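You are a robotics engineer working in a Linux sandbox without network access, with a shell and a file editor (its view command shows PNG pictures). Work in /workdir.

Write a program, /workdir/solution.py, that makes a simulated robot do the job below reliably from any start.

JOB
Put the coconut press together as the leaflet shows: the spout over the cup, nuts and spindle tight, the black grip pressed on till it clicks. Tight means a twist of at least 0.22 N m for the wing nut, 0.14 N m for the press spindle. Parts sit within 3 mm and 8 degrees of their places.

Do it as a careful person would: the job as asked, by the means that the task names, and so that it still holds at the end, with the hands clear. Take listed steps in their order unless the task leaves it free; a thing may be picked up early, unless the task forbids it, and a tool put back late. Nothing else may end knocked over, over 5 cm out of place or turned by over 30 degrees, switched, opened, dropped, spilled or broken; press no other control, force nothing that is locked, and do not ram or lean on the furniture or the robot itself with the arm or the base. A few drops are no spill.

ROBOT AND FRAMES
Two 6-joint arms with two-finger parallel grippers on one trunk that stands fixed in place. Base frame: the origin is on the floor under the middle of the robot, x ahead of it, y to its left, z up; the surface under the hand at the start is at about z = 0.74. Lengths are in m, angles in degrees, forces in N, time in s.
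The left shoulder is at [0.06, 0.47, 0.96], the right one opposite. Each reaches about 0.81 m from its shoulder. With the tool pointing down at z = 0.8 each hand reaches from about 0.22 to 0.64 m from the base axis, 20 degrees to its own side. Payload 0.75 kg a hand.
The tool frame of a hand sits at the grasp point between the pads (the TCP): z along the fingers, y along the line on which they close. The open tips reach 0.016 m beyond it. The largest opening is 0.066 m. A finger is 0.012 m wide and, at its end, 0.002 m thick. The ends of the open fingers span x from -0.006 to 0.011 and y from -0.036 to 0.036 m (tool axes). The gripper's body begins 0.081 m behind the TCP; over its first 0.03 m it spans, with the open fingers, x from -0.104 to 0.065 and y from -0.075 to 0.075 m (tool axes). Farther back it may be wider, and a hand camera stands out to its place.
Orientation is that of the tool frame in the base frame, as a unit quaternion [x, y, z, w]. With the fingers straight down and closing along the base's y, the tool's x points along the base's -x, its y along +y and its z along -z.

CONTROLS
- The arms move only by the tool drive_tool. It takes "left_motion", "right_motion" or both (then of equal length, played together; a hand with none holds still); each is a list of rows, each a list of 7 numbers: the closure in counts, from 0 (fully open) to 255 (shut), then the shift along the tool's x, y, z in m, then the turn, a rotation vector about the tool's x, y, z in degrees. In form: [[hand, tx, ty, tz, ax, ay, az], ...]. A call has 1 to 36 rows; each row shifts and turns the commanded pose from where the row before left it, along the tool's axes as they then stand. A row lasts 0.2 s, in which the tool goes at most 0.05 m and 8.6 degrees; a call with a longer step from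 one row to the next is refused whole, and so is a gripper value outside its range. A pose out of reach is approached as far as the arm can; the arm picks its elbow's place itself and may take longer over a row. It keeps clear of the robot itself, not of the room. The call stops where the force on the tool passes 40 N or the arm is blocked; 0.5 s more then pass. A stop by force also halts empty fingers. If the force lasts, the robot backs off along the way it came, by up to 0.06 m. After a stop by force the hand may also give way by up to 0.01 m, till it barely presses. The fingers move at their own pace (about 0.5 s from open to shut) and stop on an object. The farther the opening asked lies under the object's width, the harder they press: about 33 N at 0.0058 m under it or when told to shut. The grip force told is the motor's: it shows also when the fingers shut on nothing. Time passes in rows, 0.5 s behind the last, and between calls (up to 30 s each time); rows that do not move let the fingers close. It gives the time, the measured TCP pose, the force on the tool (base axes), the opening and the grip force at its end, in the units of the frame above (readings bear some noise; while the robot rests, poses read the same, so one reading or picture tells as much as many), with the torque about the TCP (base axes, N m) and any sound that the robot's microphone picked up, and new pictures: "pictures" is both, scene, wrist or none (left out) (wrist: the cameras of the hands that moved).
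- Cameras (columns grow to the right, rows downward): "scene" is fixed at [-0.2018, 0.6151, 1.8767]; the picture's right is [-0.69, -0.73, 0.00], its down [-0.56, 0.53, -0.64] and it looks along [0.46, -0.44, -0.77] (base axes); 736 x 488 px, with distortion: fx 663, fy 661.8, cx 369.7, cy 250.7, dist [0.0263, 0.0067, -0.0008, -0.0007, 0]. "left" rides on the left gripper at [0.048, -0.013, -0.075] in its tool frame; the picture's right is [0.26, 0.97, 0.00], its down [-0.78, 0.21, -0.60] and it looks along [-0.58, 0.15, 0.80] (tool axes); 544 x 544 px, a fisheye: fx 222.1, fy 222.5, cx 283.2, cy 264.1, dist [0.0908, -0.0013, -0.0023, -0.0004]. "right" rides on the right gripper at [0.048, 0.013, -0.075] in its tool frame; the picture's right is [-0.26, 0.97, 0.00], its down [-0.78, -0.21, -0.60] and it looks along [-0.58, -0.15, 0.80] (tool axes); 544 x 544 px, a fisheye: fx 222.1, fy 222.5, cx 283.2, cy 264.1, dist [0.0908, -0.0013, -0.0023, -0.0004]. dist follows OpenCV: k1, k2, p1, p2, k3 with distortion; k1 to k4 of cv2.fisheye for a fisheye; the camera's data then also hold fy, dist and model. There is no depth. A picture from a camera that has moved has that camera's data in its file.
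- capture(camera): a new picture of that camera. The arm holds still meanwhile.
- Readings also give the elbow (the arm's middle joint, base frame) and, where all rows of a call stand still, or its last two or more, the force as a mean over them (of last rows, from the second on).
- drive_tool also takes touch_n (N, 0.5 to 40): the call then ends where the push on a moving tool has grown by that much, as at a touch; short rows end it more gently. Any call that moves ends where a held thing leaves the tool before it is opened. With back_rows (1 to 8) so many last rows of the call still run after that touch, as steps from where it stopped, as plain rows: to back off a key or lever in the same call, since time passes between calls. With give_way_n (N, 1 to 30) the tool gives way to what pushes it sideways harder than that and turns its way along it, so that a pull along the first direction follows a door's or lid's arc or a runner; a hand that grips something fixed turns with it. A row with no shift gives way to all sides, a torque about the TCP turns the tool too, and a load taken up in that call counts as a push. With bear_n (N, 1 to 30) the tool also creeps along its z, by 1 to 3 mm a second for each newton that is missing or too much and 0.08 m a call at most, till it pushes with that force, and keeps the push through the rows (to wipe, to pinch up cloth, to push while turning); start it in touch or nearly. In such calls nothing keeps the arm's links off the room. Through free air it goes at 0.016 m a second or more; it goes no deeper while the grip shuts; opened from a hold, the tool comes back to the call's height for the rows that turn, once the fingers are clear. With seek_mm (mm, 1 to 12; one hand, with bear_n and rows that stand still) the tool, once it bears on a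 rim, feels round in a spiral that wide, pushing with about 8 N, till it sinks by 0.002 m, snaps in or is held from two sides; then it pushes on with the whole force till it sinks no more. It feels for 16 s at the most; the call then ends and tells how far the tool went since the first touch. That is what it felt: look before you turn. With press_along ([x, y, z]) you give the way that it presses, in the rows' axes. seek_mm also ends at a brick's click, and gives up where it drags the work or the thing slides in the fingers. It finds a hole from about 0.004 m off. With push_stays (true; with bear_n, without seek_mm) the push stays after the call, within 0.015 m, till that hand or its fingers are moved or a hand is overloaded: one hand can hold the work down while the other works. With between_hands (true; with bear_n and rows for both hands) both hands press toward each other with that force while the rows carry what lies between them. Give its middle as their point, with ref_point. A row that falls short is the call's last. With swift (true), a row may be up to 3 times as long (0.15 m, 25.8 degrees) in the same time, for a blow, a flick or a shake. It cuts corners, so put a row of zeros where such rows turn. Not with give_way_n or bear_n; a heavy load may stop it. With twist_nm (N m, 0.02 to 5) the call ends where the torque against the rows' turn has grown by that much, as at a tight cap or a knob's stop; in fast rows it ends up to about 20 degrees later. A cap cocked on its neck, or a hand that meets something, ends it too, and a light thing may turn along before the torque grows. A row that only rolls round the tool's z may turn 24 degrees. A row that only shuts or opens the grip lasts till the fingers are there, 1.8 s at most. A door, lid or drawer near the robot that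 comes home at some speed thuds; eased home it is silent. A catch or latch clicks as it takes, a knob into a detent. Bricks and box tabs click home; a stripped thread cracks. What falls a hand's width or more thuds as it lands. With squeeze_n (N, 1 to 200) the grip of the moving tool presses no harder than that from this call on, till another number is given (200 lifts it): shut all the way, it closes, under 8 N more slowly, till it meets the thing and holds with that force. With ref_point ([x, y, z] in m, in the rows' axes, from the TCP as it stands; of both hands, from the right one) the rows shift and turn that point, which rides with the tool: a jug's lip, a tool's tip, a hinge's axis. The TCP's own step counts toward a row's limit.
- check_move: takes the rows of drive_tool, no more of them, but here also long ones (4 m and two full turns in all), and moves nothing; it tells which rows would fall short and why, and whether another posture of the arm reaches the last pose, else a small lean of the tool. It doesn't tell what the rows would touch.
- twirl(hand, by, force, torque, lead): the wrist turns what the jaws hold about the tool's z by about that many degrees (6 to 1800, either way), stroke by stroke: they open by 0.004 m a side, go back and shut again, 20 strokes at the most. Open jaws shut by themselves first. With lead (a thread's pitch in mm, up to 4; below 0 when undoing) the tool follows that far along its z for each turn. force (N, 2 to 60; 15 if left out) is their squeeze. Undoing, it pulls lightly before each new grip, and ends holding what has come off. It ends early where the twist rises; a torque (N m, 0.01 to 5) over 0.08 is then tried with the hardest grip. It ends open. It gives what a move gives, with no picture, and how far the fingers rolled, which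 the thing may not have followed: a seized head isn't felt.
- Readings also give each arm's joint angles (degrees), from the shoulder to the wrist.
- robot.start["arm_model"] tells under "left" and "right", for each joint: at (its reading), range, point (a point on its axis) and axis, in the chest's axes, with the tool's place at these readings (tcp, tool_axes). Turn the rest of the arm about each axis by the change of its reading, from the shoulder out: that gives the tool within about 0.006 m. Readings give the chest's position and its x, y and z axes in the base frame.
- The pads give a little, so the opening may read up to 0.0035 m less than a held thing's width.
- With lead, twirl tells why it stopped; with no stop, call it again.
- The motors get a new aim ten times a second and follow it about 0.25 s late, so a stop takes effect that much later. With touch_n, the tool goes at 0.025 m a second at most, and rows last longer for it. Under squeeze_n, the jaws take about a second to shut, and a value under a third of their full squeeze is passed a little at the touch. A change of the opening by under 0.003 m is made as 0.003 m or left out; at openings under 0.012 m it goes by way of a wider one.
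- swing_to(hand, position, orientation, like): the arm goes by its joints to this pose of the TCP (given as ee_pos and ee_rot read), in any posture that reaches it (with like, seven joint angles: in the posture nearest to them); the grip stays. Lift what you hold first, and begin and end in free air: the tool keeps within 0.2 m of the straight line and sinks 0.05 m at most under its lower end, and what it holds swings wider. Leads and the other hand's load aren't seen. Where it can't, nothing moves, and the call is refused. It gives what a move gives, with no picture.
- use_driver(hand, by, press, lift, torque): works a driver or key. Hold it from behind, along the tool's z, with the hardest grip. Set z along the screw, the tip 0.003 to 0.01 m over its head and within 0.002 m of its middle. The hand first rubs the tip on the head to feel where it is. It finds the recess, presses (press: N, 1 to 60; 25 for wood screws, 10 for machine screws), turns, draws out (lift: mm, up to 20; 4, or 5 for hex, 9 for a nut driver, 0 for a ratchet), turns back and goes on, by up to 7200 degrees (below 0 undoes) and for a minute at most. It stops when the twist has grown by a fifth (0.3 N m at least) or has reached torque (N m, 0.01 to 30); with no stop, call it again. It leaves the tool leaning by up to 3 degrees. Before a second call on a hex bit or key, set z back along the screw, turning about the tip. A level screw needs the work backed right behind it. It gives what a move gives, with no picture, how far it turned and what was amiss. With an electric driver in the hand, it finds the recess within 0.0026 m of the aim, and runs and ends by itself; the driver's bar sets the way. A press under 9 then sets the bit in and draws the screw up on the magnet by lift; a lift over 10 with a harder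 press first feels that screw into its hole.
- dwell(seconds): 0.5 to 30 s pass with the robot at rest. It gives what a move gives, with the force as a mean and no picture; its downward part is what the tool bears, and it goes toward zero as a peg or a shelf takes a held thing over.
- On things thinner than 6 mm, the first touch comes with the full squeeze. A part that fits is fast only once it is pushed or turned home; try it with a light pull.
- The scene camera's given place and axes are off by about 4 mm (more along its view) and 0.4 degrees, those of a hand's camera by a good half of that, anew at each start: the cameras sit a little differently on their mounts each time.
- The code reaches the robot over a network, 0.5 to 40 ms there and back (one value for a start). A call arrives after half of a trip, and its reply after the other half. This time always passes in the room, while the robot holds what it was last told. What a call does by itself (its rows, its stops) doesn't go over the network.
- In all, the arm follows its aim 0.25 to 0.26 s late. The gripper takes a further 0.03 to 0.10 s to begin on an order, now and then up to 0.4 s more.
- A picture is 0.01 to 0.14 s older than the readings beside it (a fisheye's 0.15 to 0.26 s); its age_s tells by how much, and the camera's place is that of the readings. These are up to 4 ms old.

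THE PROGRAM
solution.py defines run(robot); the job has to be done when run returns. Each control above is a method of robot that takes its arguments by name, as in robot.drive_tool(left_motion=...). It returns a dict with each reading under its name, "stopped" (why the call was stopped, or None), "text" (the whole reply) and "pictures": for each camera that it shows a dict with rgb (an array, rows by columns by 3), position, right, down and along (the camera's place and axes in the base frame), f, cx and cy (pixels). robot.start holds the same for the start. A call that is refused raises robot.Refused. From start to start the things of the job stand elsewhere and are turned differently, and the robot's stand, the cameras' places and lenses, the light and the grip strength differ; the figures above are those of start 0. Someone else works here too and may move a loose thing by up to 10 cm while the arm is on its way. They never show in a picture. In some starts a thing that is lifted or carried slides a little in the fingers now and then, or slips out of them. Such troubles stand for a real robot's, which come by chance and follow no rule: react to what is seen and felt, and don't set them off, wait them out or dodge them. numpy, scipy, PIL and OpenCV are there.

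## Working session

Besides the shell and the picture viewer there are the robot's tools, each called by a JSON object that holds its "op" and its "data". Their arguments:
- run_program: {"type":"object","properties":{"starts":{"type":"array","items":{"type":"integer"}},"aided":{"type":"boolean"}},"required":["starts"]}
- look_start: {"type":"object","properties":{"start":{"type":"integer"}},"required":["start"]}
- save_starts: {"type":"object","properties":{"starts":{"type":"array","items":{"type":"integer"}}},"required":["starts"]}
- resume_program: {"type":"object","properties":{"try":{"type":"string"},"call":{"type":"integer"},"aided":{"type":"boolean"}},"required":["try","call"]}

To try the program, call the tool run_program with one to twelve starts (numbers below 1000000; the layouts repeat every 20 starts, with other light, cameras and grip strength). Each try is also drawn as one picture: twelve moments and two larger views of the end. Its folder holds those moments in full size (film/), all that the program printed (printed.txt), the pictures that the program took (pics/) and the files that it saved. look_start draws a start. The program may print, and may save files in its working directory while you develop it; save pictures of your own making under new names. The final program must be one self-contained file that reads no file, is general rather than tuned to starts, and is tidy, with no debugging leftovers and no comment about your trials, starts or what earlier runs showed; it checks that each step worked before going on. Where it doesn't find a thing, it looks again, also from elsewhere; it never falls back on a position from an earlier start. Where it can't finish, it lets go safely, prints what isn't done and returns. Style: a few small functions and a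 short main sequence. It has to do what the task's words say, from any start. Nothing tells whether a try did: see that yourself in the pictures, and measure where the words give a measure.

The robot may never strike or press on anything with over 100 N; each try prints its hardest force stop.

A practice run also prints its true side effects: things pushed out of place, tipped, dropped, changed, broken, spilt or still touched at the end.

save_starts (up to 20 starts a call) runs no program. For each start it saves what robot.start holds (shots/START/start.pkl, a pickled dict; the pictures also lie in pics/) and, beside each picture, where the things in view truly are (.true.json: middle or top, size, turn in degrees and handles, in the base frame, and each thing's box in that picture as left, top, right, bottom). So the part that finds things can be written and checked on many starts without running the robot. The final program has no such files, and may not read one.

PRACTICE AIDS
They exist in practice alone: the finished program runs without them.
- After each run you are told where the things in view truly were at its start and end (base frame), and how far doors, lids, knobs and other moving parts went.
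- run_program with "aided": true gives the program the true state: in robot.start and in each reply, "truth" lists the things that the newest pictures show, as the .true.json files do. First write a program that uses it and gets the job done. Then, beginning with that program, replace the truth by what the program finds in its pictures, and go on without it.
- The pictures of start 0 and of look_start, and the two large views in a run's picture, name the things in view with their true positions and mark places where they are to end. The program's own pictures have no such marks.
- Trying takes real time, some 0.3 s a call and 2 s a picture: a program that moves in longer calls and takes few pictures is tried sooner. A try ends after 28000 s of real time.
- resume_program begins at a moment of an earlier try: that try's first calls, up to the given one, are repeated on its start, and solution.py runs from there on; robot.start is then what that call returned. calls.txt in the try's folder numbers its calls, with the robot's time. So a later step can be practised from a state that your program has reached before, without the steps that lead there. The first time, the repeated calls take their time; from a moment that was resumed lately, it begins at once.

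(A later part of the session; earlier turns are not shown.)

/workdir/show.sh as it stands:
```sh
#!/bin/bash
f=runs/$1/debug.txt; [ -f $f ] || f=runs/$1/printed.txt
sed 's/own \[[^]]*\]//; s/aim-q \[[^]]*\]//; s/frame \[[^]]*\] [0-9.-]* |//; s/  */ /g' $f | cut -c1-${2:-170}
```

```bash
cd /workdir; cat p/zz_debug.py dev.py off.py mkck.py
```

```text
import pickle as _pickle, time as _time, traceback as _tb, base64 as _b64, zlib as _zlib
np.set_printoptions(suppress=True, precision=2, linewidth=220)
LOG, TRUTH = [], {}
_print, _OUT = print, []
_LOUD = ("Starting over", "Stopped", "The press", "The left", "The right", "calls", "JUDGE")


def print(*a, **k):
    text = " ".join(str(x) for x in a)
    _OUT.append(text)
    if text.startswith(_LOUD):
        _print(text[:300])


def _light(r):
    return {k: ({c: {a: b for a, b in p.items() if a != "rgb"} for c, p in v.items()} if k == "pictures" else v) for k, v in r.items()}


class Spy:
    def __init__(self, robot):
        self._r, self.start, self.Refused, self.n = robot, robot.start, robot.Refused, 0
        if RESUME:
            self.ck = _pickle.loads(_zlib.decompress(_b64.b64decode(RESUME)))
            self.start, self.n = self.ck["start"], self.ck["n"]

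    def __getattr__(self, name):
        def call(**kw):
            r = getattr(self._r, name)(**kw)
            self.n += 1
            LOG.append(dict(n=self.n, tool=name, kw=kw, reply=_light(r)))
            if r.get("truth"):
                TRUTH["now"] = r["truth"]
            extra = [l for l in r["text"].splitlines() if not l.startswith(("time", "left_", "right_", "chest", "left joints", "right joints", "truth", "pic", "stops so far", "stopped in"))]
            if r.get("stopped") or extra:
                print("   #%d %s: %s %s" % (self.n, name, r.get("stopped"), " / ".join(extra)[:400]))
            return r
        return call


def _all(bench):
    return [bench.frame] + bench.parts + [bench.left.camera, bench.right.camera]


def _state(bench):
    owners = _all(bench) + [bench.left, bench.right, None]
    B = bench.frame.belief
    return dict(n=SPY.n, start=_light(SPY.start), x=B.x.copy(), P=B.P.copy(), trays={a.side: T for a, T in bench.trays.items()},
                sources=[getattr(p, "source", None) for p in bench.parts], things=[(owners.index(t.parent), t.rest) for t in _all(bench)],
                arms=[(a.aim.copy(), a.lag.copy(), a.closure, _light(a.reply)) for a in (bench.left, bench.right)])


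def checkpoint(bench, name):
    print("CHECKPOINT", name, SPY.n, "t=%.0f" % max(bench.left.reply["time"], bench.right.reply["time"]))
    _pickle.dump(_state(bench), open("ck_%d.pkl" % SPY.n, "wb"))


def restore(bench, ck):
    owners = _all(bench) + [bench.left, bench.right, None]
    bench.frame.belief.x, bench.frame.belief.P = ck["x"].copy(), ck["P"].copy()
    bench.trays = {getattr(bench, s): T for s, T in ck["trays"].items()}
    for t, (p, rest) in zip(_all(bench), ck["things"]):
        t.parent, t.rest = owners[p], rest
    for a, (aim, lag, closure, reply) in zip((bench.left, bench.right), ck["arms"]):
        a.take_in(reply)
        a.aim, a.lag, a.closure = aim, lag, closure
    for p, src in zip(bench.parts, ck.get("sources", [])):
        p.source = src


def setup(robot):
    bench = Bench(robot)
    if RESUME:
        restore(bench, SPY.ck)
    return bench


_plain_look = Bench.look


def _look(self, arm):
    look = _plain_look(self, arm)
    ck = _state(self)
    LOG[-1]["state"] = dict(ck, start=None, P=ck["P"].astype(np.float64))
    return look


Bench.look = _look
_plain_sees = Look.sees


def _vs_truth(thing):
    T, key = thing.pose(), thing.name.split()[-1]
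    same = [t for t in TRUTH.get("now", []) if key in t["name"] and "tray" not in t["name"]]
    if not same:
        return ""
    t = min(same, key=lambda t: norm(np.array(t["centre"][:2]) - T[:2, 3]))
    c = np.array([*t["centre"][:2], t["foot_top_z"][0]])
    return "| err %s tilt %.1f true %s" % (((T[:3, 3] - c) * 1e3).round(1), tilt_of(T) / DEG, t["tilt"])


def _sees(self, thing, *a, **k):
    before = thing.pose()
    ok = _plain_sees(self, thing, *a, **k)
    print("     #%d sees %s %s %.2f/%.2f" % (SPY.n, thing.name, ok, self.fit.score, self.fit.shown), "moved", (thing.pose()[:3, 3] - before[:3, 3]) * 1e3,
          "own", thing.belief.x[thing.own] / spread(1, 1), _vs_truth(thing))
    return ok


Look.sees = _sees


def report(bench, arm, tag, goal=None):
    r, F = arm.reply, bench.frame.pose()
    s = "#%d %s: frame %s %.1f | tcp %s gap %.1f F %s T %s aim-q %s" % (SPY.n, tag, F[:2, 3] * 1e3, yaw_of(F) / DEG, arm.pose()[:3, 3] * 1e3, arm.gap * 1e3,
        np.array(r[arm.side + "_ft_force"]), np.array(r[arm.side + "_wrist_torque"]), (arm.aim - arm.q) / DEG)
    if goal is not None:
        s += " miss %s %s" % ((arm.pose()[:3, 3] - goal[:3, 3]) * 1e3, between(goal, arm.pose())[3:] / DEG)
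    print(s)


_plain_run = run


def run(robot):
    global SPY
    SPY, t = Spy(robot), _time.process_time()
    try:
        _plain_run(SPY)
    except Exception:
        print(_tb.format_exc())
        _print(_tb.format_exc()[-400:])
    finally:
        try:
            TRUTH["end"] = SPY.capture(camera="scene").get("truth")
        except Exception:
            pass
        print("calls", SPY.n, "cpu %.0f" % (_time.process_time() - t))
        _pickle.dump((_light(SPY.start), LOG), open("log.pkl", "wb"))
        open("debug.txt", "w").write("\n".join(_OUT) + "\n")


def _truth_of(thing):
    T, key = thing.pose(), thing.name.split()[-1]
    same = [t for t in TRUTH.get("now", []) if key in t["name"] and "tray" not in t["name"]]
    if same:
        t = min(same, key=lambda t: norm(np.array(t["centre"][:2]) - T[:2, 3]))
        return "TRUE", t["centre"], t["yaw"], t["tilt"], t["foot_top_z"]
import numpy as np, cv2, json, pickle
from PIL import Image
def load(path):
    p=json.load(open(path[:-4]+'.json'))
    for k in ('position','right','down','along','dist'): p[k]=np.array(p[k],float)
    p['rgb']=np.array(Image.open(path).convert('RGB'))
    return p
def axes(p):
    M=np.array([p['right'],p['down'],p['along']],float).T
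    u,_,vt=np.linalg.svd(M); return u@vt
def proj_cam(p,Q):
    Q=np.asarray(Q,float); d=p['dist']
    if p['model']=='fisheye':
        r=np.hypot(Q[...,0],Q[...,1])+1e-12; th=np.arctan2(r,Q[...,2]); t2=th*th
        s=th*(1+t2*(d[0]+t2*(d[1]+t2*(d[2]+t2*d[3]))))/r
        x,y=Q[...,0]*s,Q[...,1]*s
    else:
        a,b=Q[...,0]/Q[...,2],Q[...,1]/Q[...,2]; r2=a*a+b*b
        k=1+r2*(d[0]+r2*(d[1]+r2*d[4]))
        x=a*k+2*d[2]*a*b+d[3]*(r2+2*a*a); y=b*k+d[2]*(r2+2*b*b)+2*d[3]*a*b
    return np.stack([p['f']*x+p['cx'],p['fy']*y+p['cy']],-1)
def proj(p,P): return proj_cam(p,(np.asarray(P,float)-p['position'])@axes(p))
def ray_cam(p,uv):
    uv=np.asarray(uv,float); x=(uv[...,0]-p['cx'])/p['f']; y=(uv[...,1]-p['cy'])/p['fy']; d=p['dist']
    if p['model']=='fisheye':
        rd=np.hypot(x,y)+1e-12; th=rd.copy()
        for _ in range(30):
            t2=th*th; th=rd/(1+t2*(d[0]+t2*(d[1]+t2*(d[2]+t2*d[3]))))
        return np.stack([x/rd*np.sin(th),y/rd*np.sin(th),np.cos(th)],-1)
    a,b=x,y
    for _ in range(10):
        r2=a*a+b*b;k=1+r2*(d[0]+r2*(d[1]+r2*d[4]))
        a,b=(x-2*d[2]*a*b-d[3]*(r2+2*a*a))/k,(y-d[2]*(r2+2*b*b)-2*d[3]*a*b)/k
    v=np.stack([a,b,np.ones_like(a)],-1); return v/np.linalg.norm(v,axis=-1,keepdims=True)
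def ray(p,uv): return ray_cam(p,uv)@axes(p).T
def hit(p,uv,z):
    d=ray(p,uv); return p['position']+d*((z-p['position'][2])/d[...,2])[...,None]
def virt(p,target,fov=40,n=800,up=(0,0,1)):
    a=np.asarray(target,float)-p['position']; a/=np.linalg.norm(a)
    r=np.cross(a,up); r/=np.linalg.norm(r); d=np.cross(a,r)
    t=np.tan(np.radians(fov/2))*np.linspace(-1,1,n); X,Y=np.meshgrid(t,t)
    uv=proj(p,p['position']+a+X[...,None]*r+Y[...,None]*d).astype(np.float32)
    return cv2.remap(p['rgb'],uv[...,0],uv[...,1],cv2.INTER_CUBIC)
def plane(p,o,ex,ey,w,h,s):
    X,Y=np.meshgrid(np.arange(w)*s,np.arange(h)*s)
    uv=proj(p,np.asarray(o)+X[...,None]*np.asarray(ex)+Y[...,None]*np.asarray(ey)).astype(np.float32)
    return cv2.remap(p['rgb'],uv[...,0],uv[...,1],cv2.INTER_CUBIC)
def save(im,path): Image.fromarray(np.ascontiguousarray(im)).save(path)
def sheet(ims,cols,path):
    h=max(i.shape[0] for i in ims);w=max(i.shape[1] for i in ims)
    rows=(len(ims)+cols-1)//cols; S=np.zeros((rows*h,cols*w,3),np.uint8)
    for k,i in enumerate(ims):
        if i.ndim==2: i=np.dstack([i]*3)
        S[k//cols*h:k//cols*h+i.shape[0],k%cols*w:k%cols*w+i.shape[1]]=i
    save(S,path)
def label(im,t):
    im=np.ascontiguousarray(im).copy(); cv2.putText(im,str(t),(4,16),0,0.55,(0,0,0),3); cv2.putText(im,str(t),(4,16),0,0.55,(255,255,0),1); return im
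import sys; sys.path.insert(0,'/workdir/p')
def overlay(view,items,box=None,scale=3,pad=12,others=()):
    """items: (shape,T_cam) ; draws visible edges"""
    import b_vision as vis
    pts=[]
    for sh,T in items:
        P,t,k,w,_=vis.visible_edges(view,sh,T,list(others)+[(s,U) for s,U in items if s is not sh]); pts.append(view.pixels(vis.apply(T,P)))
    allp=np.vstack(pts)
    if box is None:
        lo=np.maximum(allp.min(0)-pad,0).astype(int); hi=np.minimum(allp.max(0)+pad,543).astype(int); box=(*lo,*hi)
    x0,y0,x1,y1=box
    if scale>50: scale=scale/max(x1-x0,y1-y0)
    M=np.array([[scale,0,-x0*scale],[0,scale,-y0*scale]],float)
    im=cv2.warpAffine(view.pic['rgb'],M,(int((x1-x0)*scale),int((y1-y0)*scale)),flags=cv2.INTER_CUBIC)
    for p,c in zip(pts,[(0,255,0),(255,0,255),(0,255,255),(255,255,0)]*5):
        for q in p: cv2.circle(im,tuple(((q-[x0,y0])*scale*16).round().astype(int)),16,c,-1,cv2.LINE_AA,4)
    return im
def zoom(rgb,box,scale,gamma=1.0,grid=20):
    x0,y0,x1,y1=box
    M=np.array([[scale,0,-x0*scale],[0,scale,-y0*scale]],float)
    im=cv2.warpAffine(rgb,M,(int((x1-x0)*scale),int((y1-y0)*scale)),flags=cv2.INTER_CUBIC)
    im=(255*(im/255.)**gamma).astype(np.uint8)
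    if grid:
        for x in range(-(-x0//grid)*grid,x1,grid):
            cv2.putText(im,str(x),(int((x-x0)*scale)-10,10),0,0.35,(255,255,0),1)
            for y in range(-(-y0//grid)*grid,y1,grid): cv2.circle(im,(int((x-x0)*scale),int((y-y0)*scale)),1,(255,255,0),-1)
        for y in range(-(-y0//grid)*grid,y1,grid): cv2.putText(im,str(y),(0,int((y-y0)*scale)+4),0,0.35,(255,255,0),1)
    return im
def mount0(side):
    import b_vision as vis
    s=1 if side=='right' else -1
    M=np.array([[-0.2588*s,0.9659,0],[-0.7753,-0.2077*s,-0.5965],[-0.5762,-0.1544*s,0.8026]]).T
    u,_,vt=np.linalg.svd(M); return vis.pose([0.048,0.013*s,-0.075],u@vt)
def pairs(run):
    import glob
    L=pickle.load(open(f'/workdir/runs/{run}/log.pkl','rb'))
    fs=sorted(glob.glob(f'/workdir/runs/{run}/pics/*.png'))[3:]; out={}
    for e in L:
        for c in e['pictures']:
            pos=e['pictures'][c]['position']
            for f in fs:
                if f.endswith(c+'.png') and np.allclose(json.load(open(f[:-4]+'.json'))['position'],pos,atol=1e-6): out[f.split('/')[-1][:-4]]=e; fs.remove(f); break
    return out
def bundle(make,q,free,obs,iters=6,verbose=True,priors=None):
    """obs: list of dict(view,T,cov,others,args). Adjusts shape parameters and poses."""
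    import b_vision as vis
    q=dict(q)
    for it in range(iters):
        H=np.eye(len(free))/0.002**2;g=np.zeros(len(free));sc=[]
        for o in obs:
            args=o.get('args',()); sh=make(q,*args); v=o['view']; o.setdefault('G',o['T'])
            F=vis.Fit(v,sh,o['T'],o['cov'],o.get('others',()),reach=o.get('reach',4)); o['T']=T=F.T; o['fit']=F; sc.append(F.score)
            if F.count==0: continue
            P,tan,uv,n,match,off,hold=F.marks; eye=vis.inv(T)[:3,3]
            uv=v.pixels(vis.apply(T,P)); miss=off-np.sum((uv-F.marks[2])*n,1)[:,None]; r=np.take_along_axis(miss,np.abs(miss).argmin(1)[:,None],1)[:,0]; r[np.abs(r)>3]=0
            P0=sh.edges(eye)[0]; from scipy.spatial import cKDTree
            idx=cKDTree(P0).query(P)[1]; Jq=[]
            for k in free:
                q2=dict(q);q2[k]+=1e-6;P1=make(q2,*args).edges(eye)[0]
                if len(P1)!=len(P0): q2[k]-=2e-6;P1=make(q2,*args).edges(eye)[0]; P1=2*P0-P1
                Jq.append(np.sum((v.pixels(vis.apply(T,P+(P1-P0)[idx]))-uv)*n,1)/1e-6)
            Jq=np.array(Jq).T
            Jp=np.stack([np.sum((v.pixels(vis.apply(vis.nudge(T,d),P))-uv)*n,1)/1e-6 for d in 1e-6*np.eye(6)],1)
            C=o['cov'] if np.ndim(o['cov'])==2 else np.diag(o['cov']**2)
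            A=Jp.T@(hold[:,None]*Jp)+np.linalg.inv(C+1e-16*np.eye(6));B=Jp.T@(hold[:,None]*Jq);K=np.linalg.solve(A,B).T
            H+=Jq.T@(hold[:,None]*Jq)-K@B; g+=Jq.T@(hold*r)-K@(Jp.T@(hold*r))
        d=np.linalg.solve(H,g)*1.3
        for k,x in zip(free,d): q[k]+=x
    if verbose: print('score',np.round(np.mean(sc),3),{k:'%.2f~%.2f'%(q[k]*1e3,s*1e3) for k,s in zip(free,np.sqrt(np.diag(np.linalg.inv(H))))})
    return q
def cov_at(G,sig):
    import b_vision as vis
    A=np.stack([vis.between(G,vis.pose(d[:3],vis.turn(d[3:]))@G)/1e-6 for d in 1e-6*np.eye(6)],1); return A@np.diag(sig**2)@A.T
def bundle(make,q,free,obs,iters=6,verbose=True,qsig=0.003):
    """obs: dicts(view,T,G(prior mean),cov,others,args,group). Shared poses within a group, anchored priors."""
    import b_vision as vis
    from scipy.spatial import cKDTree
    q=dict(q);q0=dict(q);nq=len(free)
    groups={}
    for i,o in enumerate(obs): groups.setdefault(o.get('group',('own',i)),[]).append(o); o.setdefault('G',o['T'])
    for it in range(iters):
        H=np.eye(nq)/qsig**2;g=np.array([q0[k]-q[k] for k in free])/qsig**2;sc=[];back=[]
        for os_ in groups.values():
            o=os_[0];T=o['T'];C=o['cov'] if np.ndim(o['cov'])==2 else np.diag(o['cov']**2)
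            A=np.linalg.inv(C+1e-16*np.eye(6));a=A@vis.between(T,o['G']);B=np.zeros((6,nq))
            for o in os_:
                args=o.get('args',()); sh=make(q,*args); v=o['view']
                P,tan,kind,w,_=vis.visible_edges(v,sh,T,o.get('others',()))
                if len(P)<5: continue
                uv,n,ln=vis.edge_lines(v,T,P,tan); w=w*np.minimum(1,ln*sh.step/3)
                off,worth=vis.edge_candidates(v,uv,n,kind,6); width=max(0.7,3*0.7**it)
                pull=worth/(1+(off/(1.5*width))**2)**2; k=pull.argmax(1); r=off[np.arange(len(k)),k]; m=pull.max(1); r[m<1e-6]=0
                hold=m*w*min(1,60/w.sum())/0.25/max(1,width)**2; o['score']=np.sum(m*w)/w.sum(); sc.append(o['score']); o['res']=(P,r,m)
                eye=vis.inv(T)[:3,3];P0=sh.edges(eye)[0];idx=cKDTree(P0).query(P)[1]; Jq=[]
                for k in free:
                    q2=dict(q);q2[k]+=1e-6;P1=make(q2,*args).edges(eye)[0]
                    if len(P1)!=len(P0):
                        q2[k]-=2e-6;P1=make(q2,*args).edges(eye)[0]; P1=2*P0-P1 if len(P1)==len(P0) else P0
                    Jq.append(np.sum((v.pixels(vis.apply(T,P+(P1-P0)[idx]))-uv)*n,1)/1e-6)
                Jq=np.array(Jq).T.reshape(len(P),nq)
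                Jp=np.stack([np.sum((v.pixels(vis.apply(vis.nudge(T,d),P))-uv)*n,1)/1e-6 for d in 1e-6*np.eye(6)],1)
                A+=Jp.T@(hold[:,None]*Jp);B+=Jp.T@(hold[:,None]*Jq);a+=Jp.T@(hold*r);H+=Jq.T@(hold[:,None]*Jq);g+=Jq.T@(hold*r)
            K=np.linalg.solve(A,B).T;H-=K@B;g-=K@a;back.append((os_,A,B,a))
        d=np.linalg.solve(H,g)
        for k,x in zip(free,d): q[k]+=float(x)
        for os_,A,B,a in back:
            T=vis.nudge(os_[0]['T'],np.linalg.solve(A,a-B@d))
            for o in os_: o['T']=T
    if verbose: print('score',np.round(np.mean(sc),3),' '.join('%s=%.2f~%.2f'%(k,q[k]*1e3,s*1e3) for k,s in zip(free,np.sqrt(np.diag(np.linalg.inv(H))))))
    return q
def mount_of(run,side,start=None):
    import vis,models
    v=vis.View(load(f'/workdir/runs/{run}/pics/000_{side}.png')); G=vis.inv(mount0(side))
    return vis.inv(vis.Fit(v,models.finger_outline(0.0659),G,cov_at(G,vis.spread(2.5,0.2))).T)

def replay(run):
    """start reply, log with pictures loaded lazily"""
    import glob
    L=pickle.load(open(f'/workdir/runs/{run}/log.pkl','rb'))
    fs=sorted(glob.glob(f'/workdir/runs/{run}/pics/*.png'))[3:]
    for e in L:
        for c in e['reply'].get('pictures',{}): e['file']=fs.pop(0); assert e['file'].endswith(c+'.png'); e['side']=c
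    return L
def with_rgb(e):
    r=dict(e['reply']);r['pictures']={e['side']:dict(r['pictures'][e['side']],rgb=np.array(Image.open(e['file']).convert('RGB')))};return r
def truth(n):
    t=[]
    for c in ('scene','left','right'):
        for x in json.load(open(f'/workdir/shots/{n}/pics/000_{c}.true.json'))['things']:
            if not any(y['centre']==x['centre'] for y in t): t.append(x)
    return t
def scatter(x,y,title='',size=(420,320),c=None,line=False):
    x,y=np.asarray(x,float),np.asarray(y,float);w,h=size;im=np.full((h,w,3),255,np.uint8)
    lo=np.array([x.min(),y.min()]);hi=np.array([x.max(),y.max()]);pad=(hi-lo)*.05+1e-9;lo-=pad;hi+=pad
    f=lambda a,b:(int((a-lo[0])/(hi[0]-lo[0])*w),int(h-(b-lo[1])/(hi[1]-lo[1])*h))
    for k in(0,1):
        s=10**np.floor(np.log10((hi[k]-lo[k])/2));s*=1 if (hi[k]-lo[k])/s<10 else 2
        for v in np.arange(np.ceil(lo[k]/s)*s,hi[k],s):
            a,b=(f(v,lo[1]),f(v,hi[1])) if k==0 else (f(lo[0],v),f(hi[0],v))
            cv2.line(im,a,b,(215,215,215),1);cv2.putText(im,'%g'%round(v,6),(a[0]+1,a[1]-3),0,.35,(90,90,90),1)
    for i in range(len(x)):
        cv2.circle(im,f(x[i],y[i]),2,[(0,0,220),(220,0,0),(0,150,0),(200,120,0)][int(c[i])%4 if c is not None else 0],-1)
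        if line and i: cv2.line(im,f(x[i-1],y[i-1]),f(x[i],y[i]),(0,0,220),1)
    cv2.putText(im,title,(40,14),0,.45,(0,0,0),1);cv2.rectangle(im,(0,0),(w-1,h-1),(0,0,0));return im
def logpics(run):
    import glob
    s,L=pickle.load(open(f'/workdir/runs/{run}/log.pkl','rb'))
    fs=sorted(glob.glob(f'/workdir/runs/{run}/pics/*.png')); meta=[json.load(open(f[:-4]+'.json')) for f in fs]; out={}
    for e in L:
        for c,p in e['reply'].get('pictures',{}).items():
            for f,m in zip(fs,meta):
                if f.endswith(c+'.png') and np.allclose(m['position'],p['position'],atol=1e-6): e['file']=f; e['side']=c; out[e['n']]=e; meta.remove(m); fs.remove(f); break
    return s,L,out
def rows(run,a,b,side='right'):
    s,L=pickle.load(open(f'/workdir/runs/{run}/log.pkl','rb'))
    for e in L:
        if a<=e['n']<=b:
            r=e['reply'];print(e['n'],e['tool'],'%.1f'%r['time'],(np.array(r[side+'_ee_pos'])*1e3).round(1),'F',r[side+'_ft_force'],'T',r[side+'_wrist_torque'],'gap %.1f'%(r[side+'_finger_gap']*1e3),r[side+'_joint angles'],r['stopped'] or '')
def pics(run,ns,out='tmp/a.png',cols=3,box=None,scale=1):
    P=logpics(run)[2]; ims=[]
    for n in ns:
        im=np.array(Image.open(P[n]['file']).convert('RGB'))
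        if box: im=zoom(im,box,scale,grid=0)
        ims.append(label(im,n))
    sheet(ims,cols,out)
"""offline: from off import *; b,look=at('012_start12',417)"""
from dev import *
import os,subprocess
subprocess.run('python3 build.py p/x7.py debug out=tmp/sol.py',shell=True,stdout=subprocess.DEVNULL)
exec(open('/workdir/tmp/sol.py').read())
class _F:
    Refused=Exception; n=0
    def __init__(s,start): s.start=start
_cache={}
def at(run,n):
    global SPY
    if run not in _cache: _cache[run]=logpics(run)
    s,L,P=_cache[run]; e=P[n]; SPY=_F(s); SPY.n=n
    b=Bench(SPY); restore(b,e['state']); arm=getattr(b,e['side'])
    look=Look.__new__(Look); look.arm,look.camera,look.things,look.belief=arm,arm.camera,[b.frame]+b.parts,arm.belief
    look.view=View(dict(e['reply']['pictures'][e['side']],rgb=np.array(Image.open(e['file']).convert('RGB'))))
    TRUTH['now']=e['reply'].get('truth') or []
    return b,look
def ov(look,things,scale=500,box=None,fingers=False):
    eye=inv(look.camera.pose()); items=[(t.shape,eye@t.pose()) for t in things]
    if fingers: return overlay(look.view,items+[(finger_outline(look.arm.gap),inv(look.camera.local()))],box=box,scale=scale)
    return overlay(look.view,items,box=box,scale=scale,others=[(finger_bulk(look.arm.gap),inv(look.camera.local()))])
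"""python3 mkck.py run n -> tmp/ck.pkl (state at the picture of call n)"""
import sys,pickle
s,L=pickle.load(open(f'/workdir/runs/{sys.argv[1]}/log.pkl','rb'))
have=[e['n'] for e in L if 'state' in e]
if len(sys.argv)<3: print(have); sys.exit()
e=[e for e in L if e['n']==int(sys.argv[2])][0]
pickle.dump(dict(e['state'],start=s),open('/workdir/tmp/ck.pkl','wb')); print('ok',e['state']['n'])
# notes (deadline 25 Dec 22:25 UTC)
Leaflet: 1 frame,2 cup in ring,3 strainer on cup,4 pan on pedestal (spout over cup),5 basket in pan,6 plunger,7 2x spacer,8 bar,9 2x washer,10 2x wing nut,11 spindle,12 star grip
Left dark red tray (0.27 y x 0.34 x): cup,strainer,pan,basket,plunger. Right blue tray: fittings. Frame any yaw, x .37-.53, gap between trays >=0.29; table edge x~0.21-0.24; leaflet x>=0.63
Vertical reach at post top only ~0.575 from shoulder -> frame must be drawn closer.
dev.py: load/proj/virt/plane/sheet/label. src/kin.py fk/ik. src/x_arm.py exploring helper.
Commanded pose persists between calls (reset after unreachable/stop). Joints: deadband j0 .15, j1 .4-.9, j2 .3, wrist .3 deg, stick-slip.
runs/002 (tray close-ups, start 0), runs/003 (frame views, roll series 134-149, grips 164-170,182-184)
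src/vis.py: View, Shape (edges+occluders), Fit (edge fit). src/models.py: finger_outline (mount calibration; tip x -1.1..8.8, z 16.4, inner face slopes 5.7deg), finger_bulk. dev.bundle() refines shape params. dev.pairs(run) maps pics->log entries; dev.mount_of.
Frame (own axes, x along .2): plate h 8, pedestal r28 top z71 at y=+30, posts x=+-75.7 y=30 (foot r11.6 z14, lower r7 to z134, upper r4 to 204), ring y=-54 r 26..28 z~14. Reading error smooth (joint offsets ~2deg wrist), repeatable .4mm.
```

```bash
cd /workdir; ./show.sh 024_start1 220 | awk '/PART wing nut/{c++} c>=2' | head -150
```

```text
PART wing nut
 grip cost 0.0 lean 0 [ 35.91 17.24 132.35 -1.93 31.43 32.94] [67.59 19.71 82.04 -1.84 79.25 -8.4 ]
 #595 sees wing nut True 0.49/1.00 moved [ 0.01 0.23 -0.13] | err [ 2. 3.6 -0.1] tilt 0.0 true 0
 #597 sees wing nut True 0.47/1.00 moved [ 0.18 -0.05 -0.16] | err [ 2.2 3.5 -0.3] tilt 0.0 true 0
#604 shut: tcp [ 302.21 -296.72 770.11] gap 38.7 F [ 0. -0.1 3. ] T [ 0.05 -0.1 0.01] miss [-0.02 -0.26 -1. ] [ 0.06 -0.04 -0.29]
 #606 sees wing nut True 0.41/0.96 moved [-0.61 0.06 1.43] | err [2.1 4.4 1. ] tilt 0.8 true 0
 #609 sees wing nut True 0.54/0.95 moved [ 0.17 -0.32 1.1 ] | err [1.5 3.6 2.9] tilt 1.3 true 1
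 #609 sees frame True 0.72/0.26 moved [-0.22 -0.46 0.08] | err [1.4 3.1 1.1] tilt 0.2 true 0
CHECKPOINT wing nut brought 610 t=1107
 #611 sees wing nut True 0.47/0.95 moved [-0. -0.38 -0.22] | err [2. 3. 1.1] tilt 1.3 true 1
 #611 sees frame True 0.81/0.27 moved [ 0.41 0.19 -0.38] | err [1.8 3.2 0.7] tilt 0.1 true 0
 #613 sees wing nut True 0.45/0.95 moved [ 0.04 0.07 -0.16] | err [1.9 2.9 1.4] tilt 0.1 true 0
 #613 sees frame True 0.74/0.27 moved [0.02 0.22 0.13] | err [1.9 3.5 0.9] tilt 0.2 true 0
 hover [-0.26 0.44 14.53] tilt 0.1
 sink [-0.26 0.44 14.53] [ 0.9 1.9 -0.4]
 sink [-0.38 0.79 14.44] [0.6 0.3 0.7]
 sink [-0.63 -0.53 11.24] [ 0.3 -1.3 0.8]
 sink [-0.57 -0.74 8.14] [-2.9 -4.9 -1.5]
 #618 sees wing nut True 0.46/0.94 moved [ 0.11 0.21 -0.43] | err [2.1 2.8 1.7] tilt 0.5 true 0
 #618 sees frame True 0.70/0.28 moved [-0.24 0.09 0.08] | err [1.6 3.6 0.9] tilt 0.1 true 0
 down to 8.0: [-0.1 -0.78 7.67] tilt 0.6 ('TRUE', [0.234, -0.057, 0.951], -19.0, 0, [0.94, 0.962])
 sink [-0.1 -0.78 7.67] [-2.8 -5.4 -0.5]
 sink [-0.12 -0.75 7.66] [-2.6 -5.6 3.5]
 sink [-0.02 -0.63 7.66] [-1.2 -1.9 5.6]
 sink [ 0.08 -0.53 7.66] [-4.1 -7.2 9.1]
 sink [ 0.05 -0.49 7.67] [-3.5 -6.9 8.8]
 sink [ 0.05 -0.49 7.67] [-3.6 -7.7 6.3]
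 #625 drive_tool: stopped in row 16 (right hand): the held thing left the tool; the commanded pose is now the measured one 
 j5 57.3 Tz 0.06 gap 16.3 [-0.7 -2.6 2.4]
#626 stroke peak 0.06: tcp [240.18 -50.92 965.55] gap 16.3 F [-0.7 -2.6 2.4] T [-0.11 0.03 0.06] 
 #629 sees frame True 0.76/0.27 moved [ 0.36 1.02 -0.09] | err [3. 3.6 0.8] tilt 0.1 true 0
 #629 sees wing nut False 0.22/1.00 moved [0. 0. 0.] | err [2.2 3.2 1.1] tilt 0.1 true 0
#632 again: tcp [235.18 -51.24 969.23] gap 2.9 F [2.4 6.7 0.6] T [-0.05 -0.04 0.05] miss [-0.99 0.57 -0.29] [ 0.12 -0.01 -0.08]
 height 7.4 j5 -123 ('TRUE', [0.234, -0.055, 0.951], -169.0, 0, [0.94, 0.962])
#634 stroke peak 0.00: tcp [235.4 -52.2 968.61] gap 2.6 F [ 1.9 3.4 -1.1] T [ 0.02 -0.12 -0.01] 
 #637 sees frame True 0.85/0.32 moved [-0.52 -0.13 -0.18] | err [2.5 4.4 0.7] tilt 0.1 true 0
 #637 sees wing nut False 0.26/1.00 moved [0. 0. 0.] | err [1.7 3.3 1.1] tilt 0.0 true 0
#639 again: tcp [236.18 -51.81 968.81] gap 2.6 F [-1. -3. -0.1] T [0.05 0. 0.05] miss [ 0.53 -0.09 0.3 ] [-0.11 0.2 -0.21]
 height 6.5 j5 -60 ('TRUE', [0.234, -0.055, 0.95], -55.0, 0, [0.939, 0.961])
#640 stroke peak 0.00: tcp [235.53 -50.71 968.34] gap 2.6 F [-1. 0. 0.8] T [-0.03 0.09 0.02] 
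 #643 sees frame True 0.83/0.33 moved [0.03 0.12 0.1 ] | err [2.5 4.6 0.8] tilt 0.1 true 0
 #643 sees wing nut False 0.27/1.00 moved [0. 0. 0.] | err [1.7 3.5 1.6] tilt 0.0 true 0
#647 again: tcp [235.38 -51.51 969.33] gap 2.6 F [ 0.4 -0.4 -2.3] T [ 0.05 -0.01 0. ] miss [-0.35 0.03 1.33] [-0.1 -0.06 -0.25]
 height 5.9 j5 -61 ('TRUE', [0.233, -0.056, 0.949], 123.0, 0, [0.938, 0.96])
#648 stroke peak 0.00: tcp [235.21 -51.7 968.91] gap 2.6 F [-0.2 1.7 -6.1] T [ 0.02 -0.16 0.05] 
 #651 sees frame True 0.84/0.32 moved [-0.02 -0.07 0.06] | err [2.5 4.5 0.8] tilt 0.1 true 0
 #651 sees wing nut False 0.27/1.00 moved [0. 0. 0.] | err [2.6 4.4 1. ] tilt 0.0 true 0
#653 again: tcp [236.28 -52.22 966.9 ] gap 2.6 F [-0.1 0.4 5.1] T [-0.09 -0.03 -0.01] miss [ 0.63 -0.59 -0.5 ] [-0.2 0.25 -0.2 ]
 height 5.3 j5 -60 ('TRUE', [0.233, -0.056, 0.949], -55.0, 0, [0.938, 0.96])
#654 stroke peak 0.00: tcp [235.12 -50.78 966.54] gap 2.6 F [0.2 2.7 0.6] T [ 0.16 -0.01 0.09] 
 #657 sees frame True 0.84/0.32 moved [-0.3 0.17 -0.4 ] | err [2.2 4.6 0.4] tilt 0.1 true 0
 #657 sees wing nut False 0.26/1.00 moved [0. 0. 0.] | err [2.5 4.5 1. ] tilt 0.0 true 0
#659 again: tcp [234.96 -50.94 967.31] gap 2.6 F [-2. -2.1 -0.1] T [0.05 0.02 0.02] miss [-0.54 0.52 0.87] [-0.09 0.19 -0.27]
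 height 4.7 j5 -61 ('TRUE', [0.233, -0.056, 0.948], 125.0, 0, [0.937, 0.959])
#660 stroke peak 0.00: tcp [236.12 -51.86 966.71] gap 2.6 F [-2.1 -4.3 2. ] T [-0.01 0.01 0.04] 
 #663 sees frame True 0.82/0.33 moved [ 0.11 -0.41 0.24] | err [2.3 4.2 0.7] tilt 0.1 true 0
 #663 sees wing nut False 0.29/1.00 moved [0. 0. 0.] | err [2.5 4.2 1.6] tilt 0.0 true 0
#665 again: tcp [241.62 -58.61 964.2 ] gap 2.9 F [-0.9 -7.6 5.6] T [0.05 0.05 0.12] miss [ 6.11 -6.8 -1.83] [-1.04 1.25 -0.1 ]
 height 4.0 j5 -62 ('TRUE', [0.233, -0.055, 0.947], -54.0, 0, [0.936, 0.958])
#666 stroke peak 0.00: tcp [224.52 -45.35 963.54] gap 2.9 F [-1.2 7.6 -0.1] T [0.15 0.11 0.07] 
 #669 sees frame True 0.80/0.33 moved [-5.14 -0.28 -0. ] | err [2.1 4. 0.7] tilt 0.1 true 0
 #669 sees wing nut False 0.29/1.00 moved [0. 0. 0.] | err [2.5 4.4 1. ] tilt 0.0 true 0
#674 again: tcp [229.9 -53.53 966.34] gap 2.6 F [2.4 4.3 0.3] T [-0.04 0.02 0.02] miss [-0.56 0.1 0.96] [ 0.34 -0.18 -0.31]
 height 3.4 j5 -60 ('TRUE', [0.228, -0.058, 0.947], 126.0, 0, [0.936, 0.958])
#675 stroke peak 0.00: tcp [230.24 -54.59 965.93] gap 2.6 F [1.4 3.7 0.2] T [-0.02 -0.03 0.02] 
 #678 sees frame True 0.86/0.31 moved [-0.01 0.55 0.04] | err [2.1 4.5 0.7] tilt 0.1 true 0
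 #678 sees wing nut True 0.31/1.00 moved [ 0.24 -0.23 -1.55] | err [ 2.7 4.2 -0.2] tilt 0.0 true 0
#685 again: tcp [230.38 -53.25 964.42] gap 2.6 F [-1.5 -3.7 0. ] T [-0.02 0. 0.04] miss [-0.34 0.52 1.18] [-0.25 0.18 -0.43]
 height 1.2 j5 -68 ('TRUE', [0.228, -0.058, 0.946], -45.0, 0, [0.935, 0.957])
#686 stroke peak 0.00: tcp [231.15 -54.07 963.93] gap 2.6 F [-2. -4.6 1.3] T [0.01 0.01 0.03] 
 #689 sees frame True 0.83/0.33 moved [-0.22 -0.83 0.12] | err [2. 3.6 0.8] tilt 0.1 true 0
 #689 sees wing nut True 0.33/1.00 moved [ 0.26 0. -0.07] | err [ 2.7 3.9 -0.7] tilt 0.1 true 0
#693 again: tcp [230.29 -54.02 961.53] gap 16.3 F [0.2 1.2 2.9] T [ 0.01 -0.07 0. ] miss [-0.37 0.1 -1.13] [-0.18 0.24 -0.24]
 height 0.5 j5 -62 ('TRUE', [0.228, -0.058, 0.946], 126.0, 0, [0.935, 0.957])
#694 stroke peak 0.00: tcp [230.57 -53.36 960.96] gap 16.3 F [ 0.5 3.2 -0.3] T [0.12 0. 0.03] 
 #697 sees frame True 0.84/0.33 moved [ 0.07 0.5 -0.08] | err [2.2 4.1 0.7] tilt 0.1 true 0
 #697 sees wing nut True 0.32/1.00 moved [ 0.1 -0.09 -0.57] | err [ 2.6 4. -0.9] tilt 0.0 true 0
#700 again: tcp [230.59 -53.2 963.53] gap 2.6 F [-0.8 -3.7 0.1] T [0.07 0.01 0. ] miss [-0.02 0.75 2.08] [-0.26 0.15 -0.52]
 height -0.6 j5 -60 ('TRUE', [0.228, -0.058, 0.945], -51.0, 0, [0.934, 0.956])
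#701 stroke peak 0.00: tcp [230.45 -53.47 962.93] gap 2.6 F [-1.6 -2.5 -0.3] T [0. 0.06 0.06] 
 #704 sees frame True 0.83/0.32 moved [-0.12 -0.27 0.04] | err [2.1 3.8 0.7] tilt 0.1 true 0
 #704 sees wing nut True 0.34/1.00 moved [ 0.28 -0.11 -0.22] | err [2.7 4.1 0.4] tilt 0.0 true 0
#710 again: tcp [230.67 -54.03 961.21] gap 16.3 F [ 0. -2.9 0.7] T [ 0.07 0. -0.01] miss [-0.03 -0.1 -0.64] [-0.37 0.35 -0.34]
 height -0.3 j5 -63 ('TRUE', [0.228, -0.058, 0.944], 126.0, 0, [0.933, 0.955])
 #711 drive_tool: stopped in row 26 (right hand): the torque grew by the amount asked; the commanded pose is now the measured one 
 j5 83.9 Tz 0.07 gap 2.6 [-0.1 -1.8 0.5]
#712 stroke peak 0.07: tcp [230.55 -53.32 962.72] gap 2.6 F [-0.1 -1.8 0.5] T [ 0.1 -0.01 0.07] 
 #715 sees frame True 0.80/0.29 moved [0.11 0.22 0.14] | err [2.3 4. 0.9] tilt 0.1 true 0
 #715 sees wing nut False 0.27/1.00 moved [0. 0. 0.] | err [2.6 4.3 0.8] tilt 0.0 true 0
#717 again: tcp [230.56 -53.58 962.24] gap 2.6 F [ 2. 6. -0.2] T [-0.08 0.02 0.02] miss [-0.06 0.08 0.02] [-0.04 -0.14 -0.37]
 height 0.0 j5 -96 ('TRUE', [0.228, -0.058, 0.944], -17.0, 0, [0.933, 0.955])
 #718 drive_tool: stopped in row 3 (right hand): the torque grew by the amount asked; the commanded pose is now the measured one 
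 j5 -90.4 Tz 0.10 gap 2.6 [ 0.2 1.9 -0.3]
 j5 -88.6 Tz 0.18 gap 2.6 [0.2 1.8 0.4]
 j5 -86.9 Tz 0.15 gap 2.9 [0.4 1.7 0.1]
 j5 -84.9 Tz 0.14 gap 2.9 [-0.7 1.5 -0.1]
 j5 -82.8 Tz 0.17 gap 2.9 [-0.6 1.5 0.2]
 j5 -80.5 Tz 0.14 gap 2.9 [1.2 3.2 0.3]
 j5 -78.6 Tz 0.09 gap 2.9 [1.5 2.5 0.2]
 j5 -76.6 Tz 0.12 gap 3.2 [ 1.9 3.1 -0.2]
 j5 -74.4 Tz 0.11 gap 3.2 [ 2.2 3.6 -0.1]
 j5 -72.7 Tz 0.11 gap 3.2 [2.3 6.9 0.2]
 j5 -70.8 Tz 0.10 gap 2.9 [2. 6.6 0.1]
 j5 -68.6 Tz 0.10 gap 2.9 [ 2.4 6.3 -0.7]
 #731 drive_tool: stopped in row 1 (right hand): the held thing left the tool; the commanded pose is now the measured one 
 j5 -66.5 Tz 0.02 gap 0.0 [-0.3 -0.8 -0.2]
#731 stroke peak 0.18: tcp [228.56 -50.86 962.59] gap 0.0 F [-0.3 -0.8 -0.2] T [0.08 0. 0.02] 
 #733 drive_tool: None right hand out of reach, approached as far as the arm can: row 5 (row 5: joint 6 at its end (1 is at the shoulder); short by 0.001 m and 3.0 degrees)
 #734 sees frame True 0.68/0.37 moved [-0.28 -0.2 -0.13] | err [2. 3.8 0.8] tilt 0.0 true 0
 #734 sees wing nut False 0.30/1.00 moved [0. 0. 0.] | err [2.4 4.3 0.7] tilt 0.1 true 0
Stopped: row 1 steps farther than a row can; nothing moved. Not finished: wing nuts; spindle, star grip.
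The right hand is not parked: the right hand cannot reach [ 0.15 -0.24 1.02]
 #738 capture: None taken
calls 738 cpu 59
```

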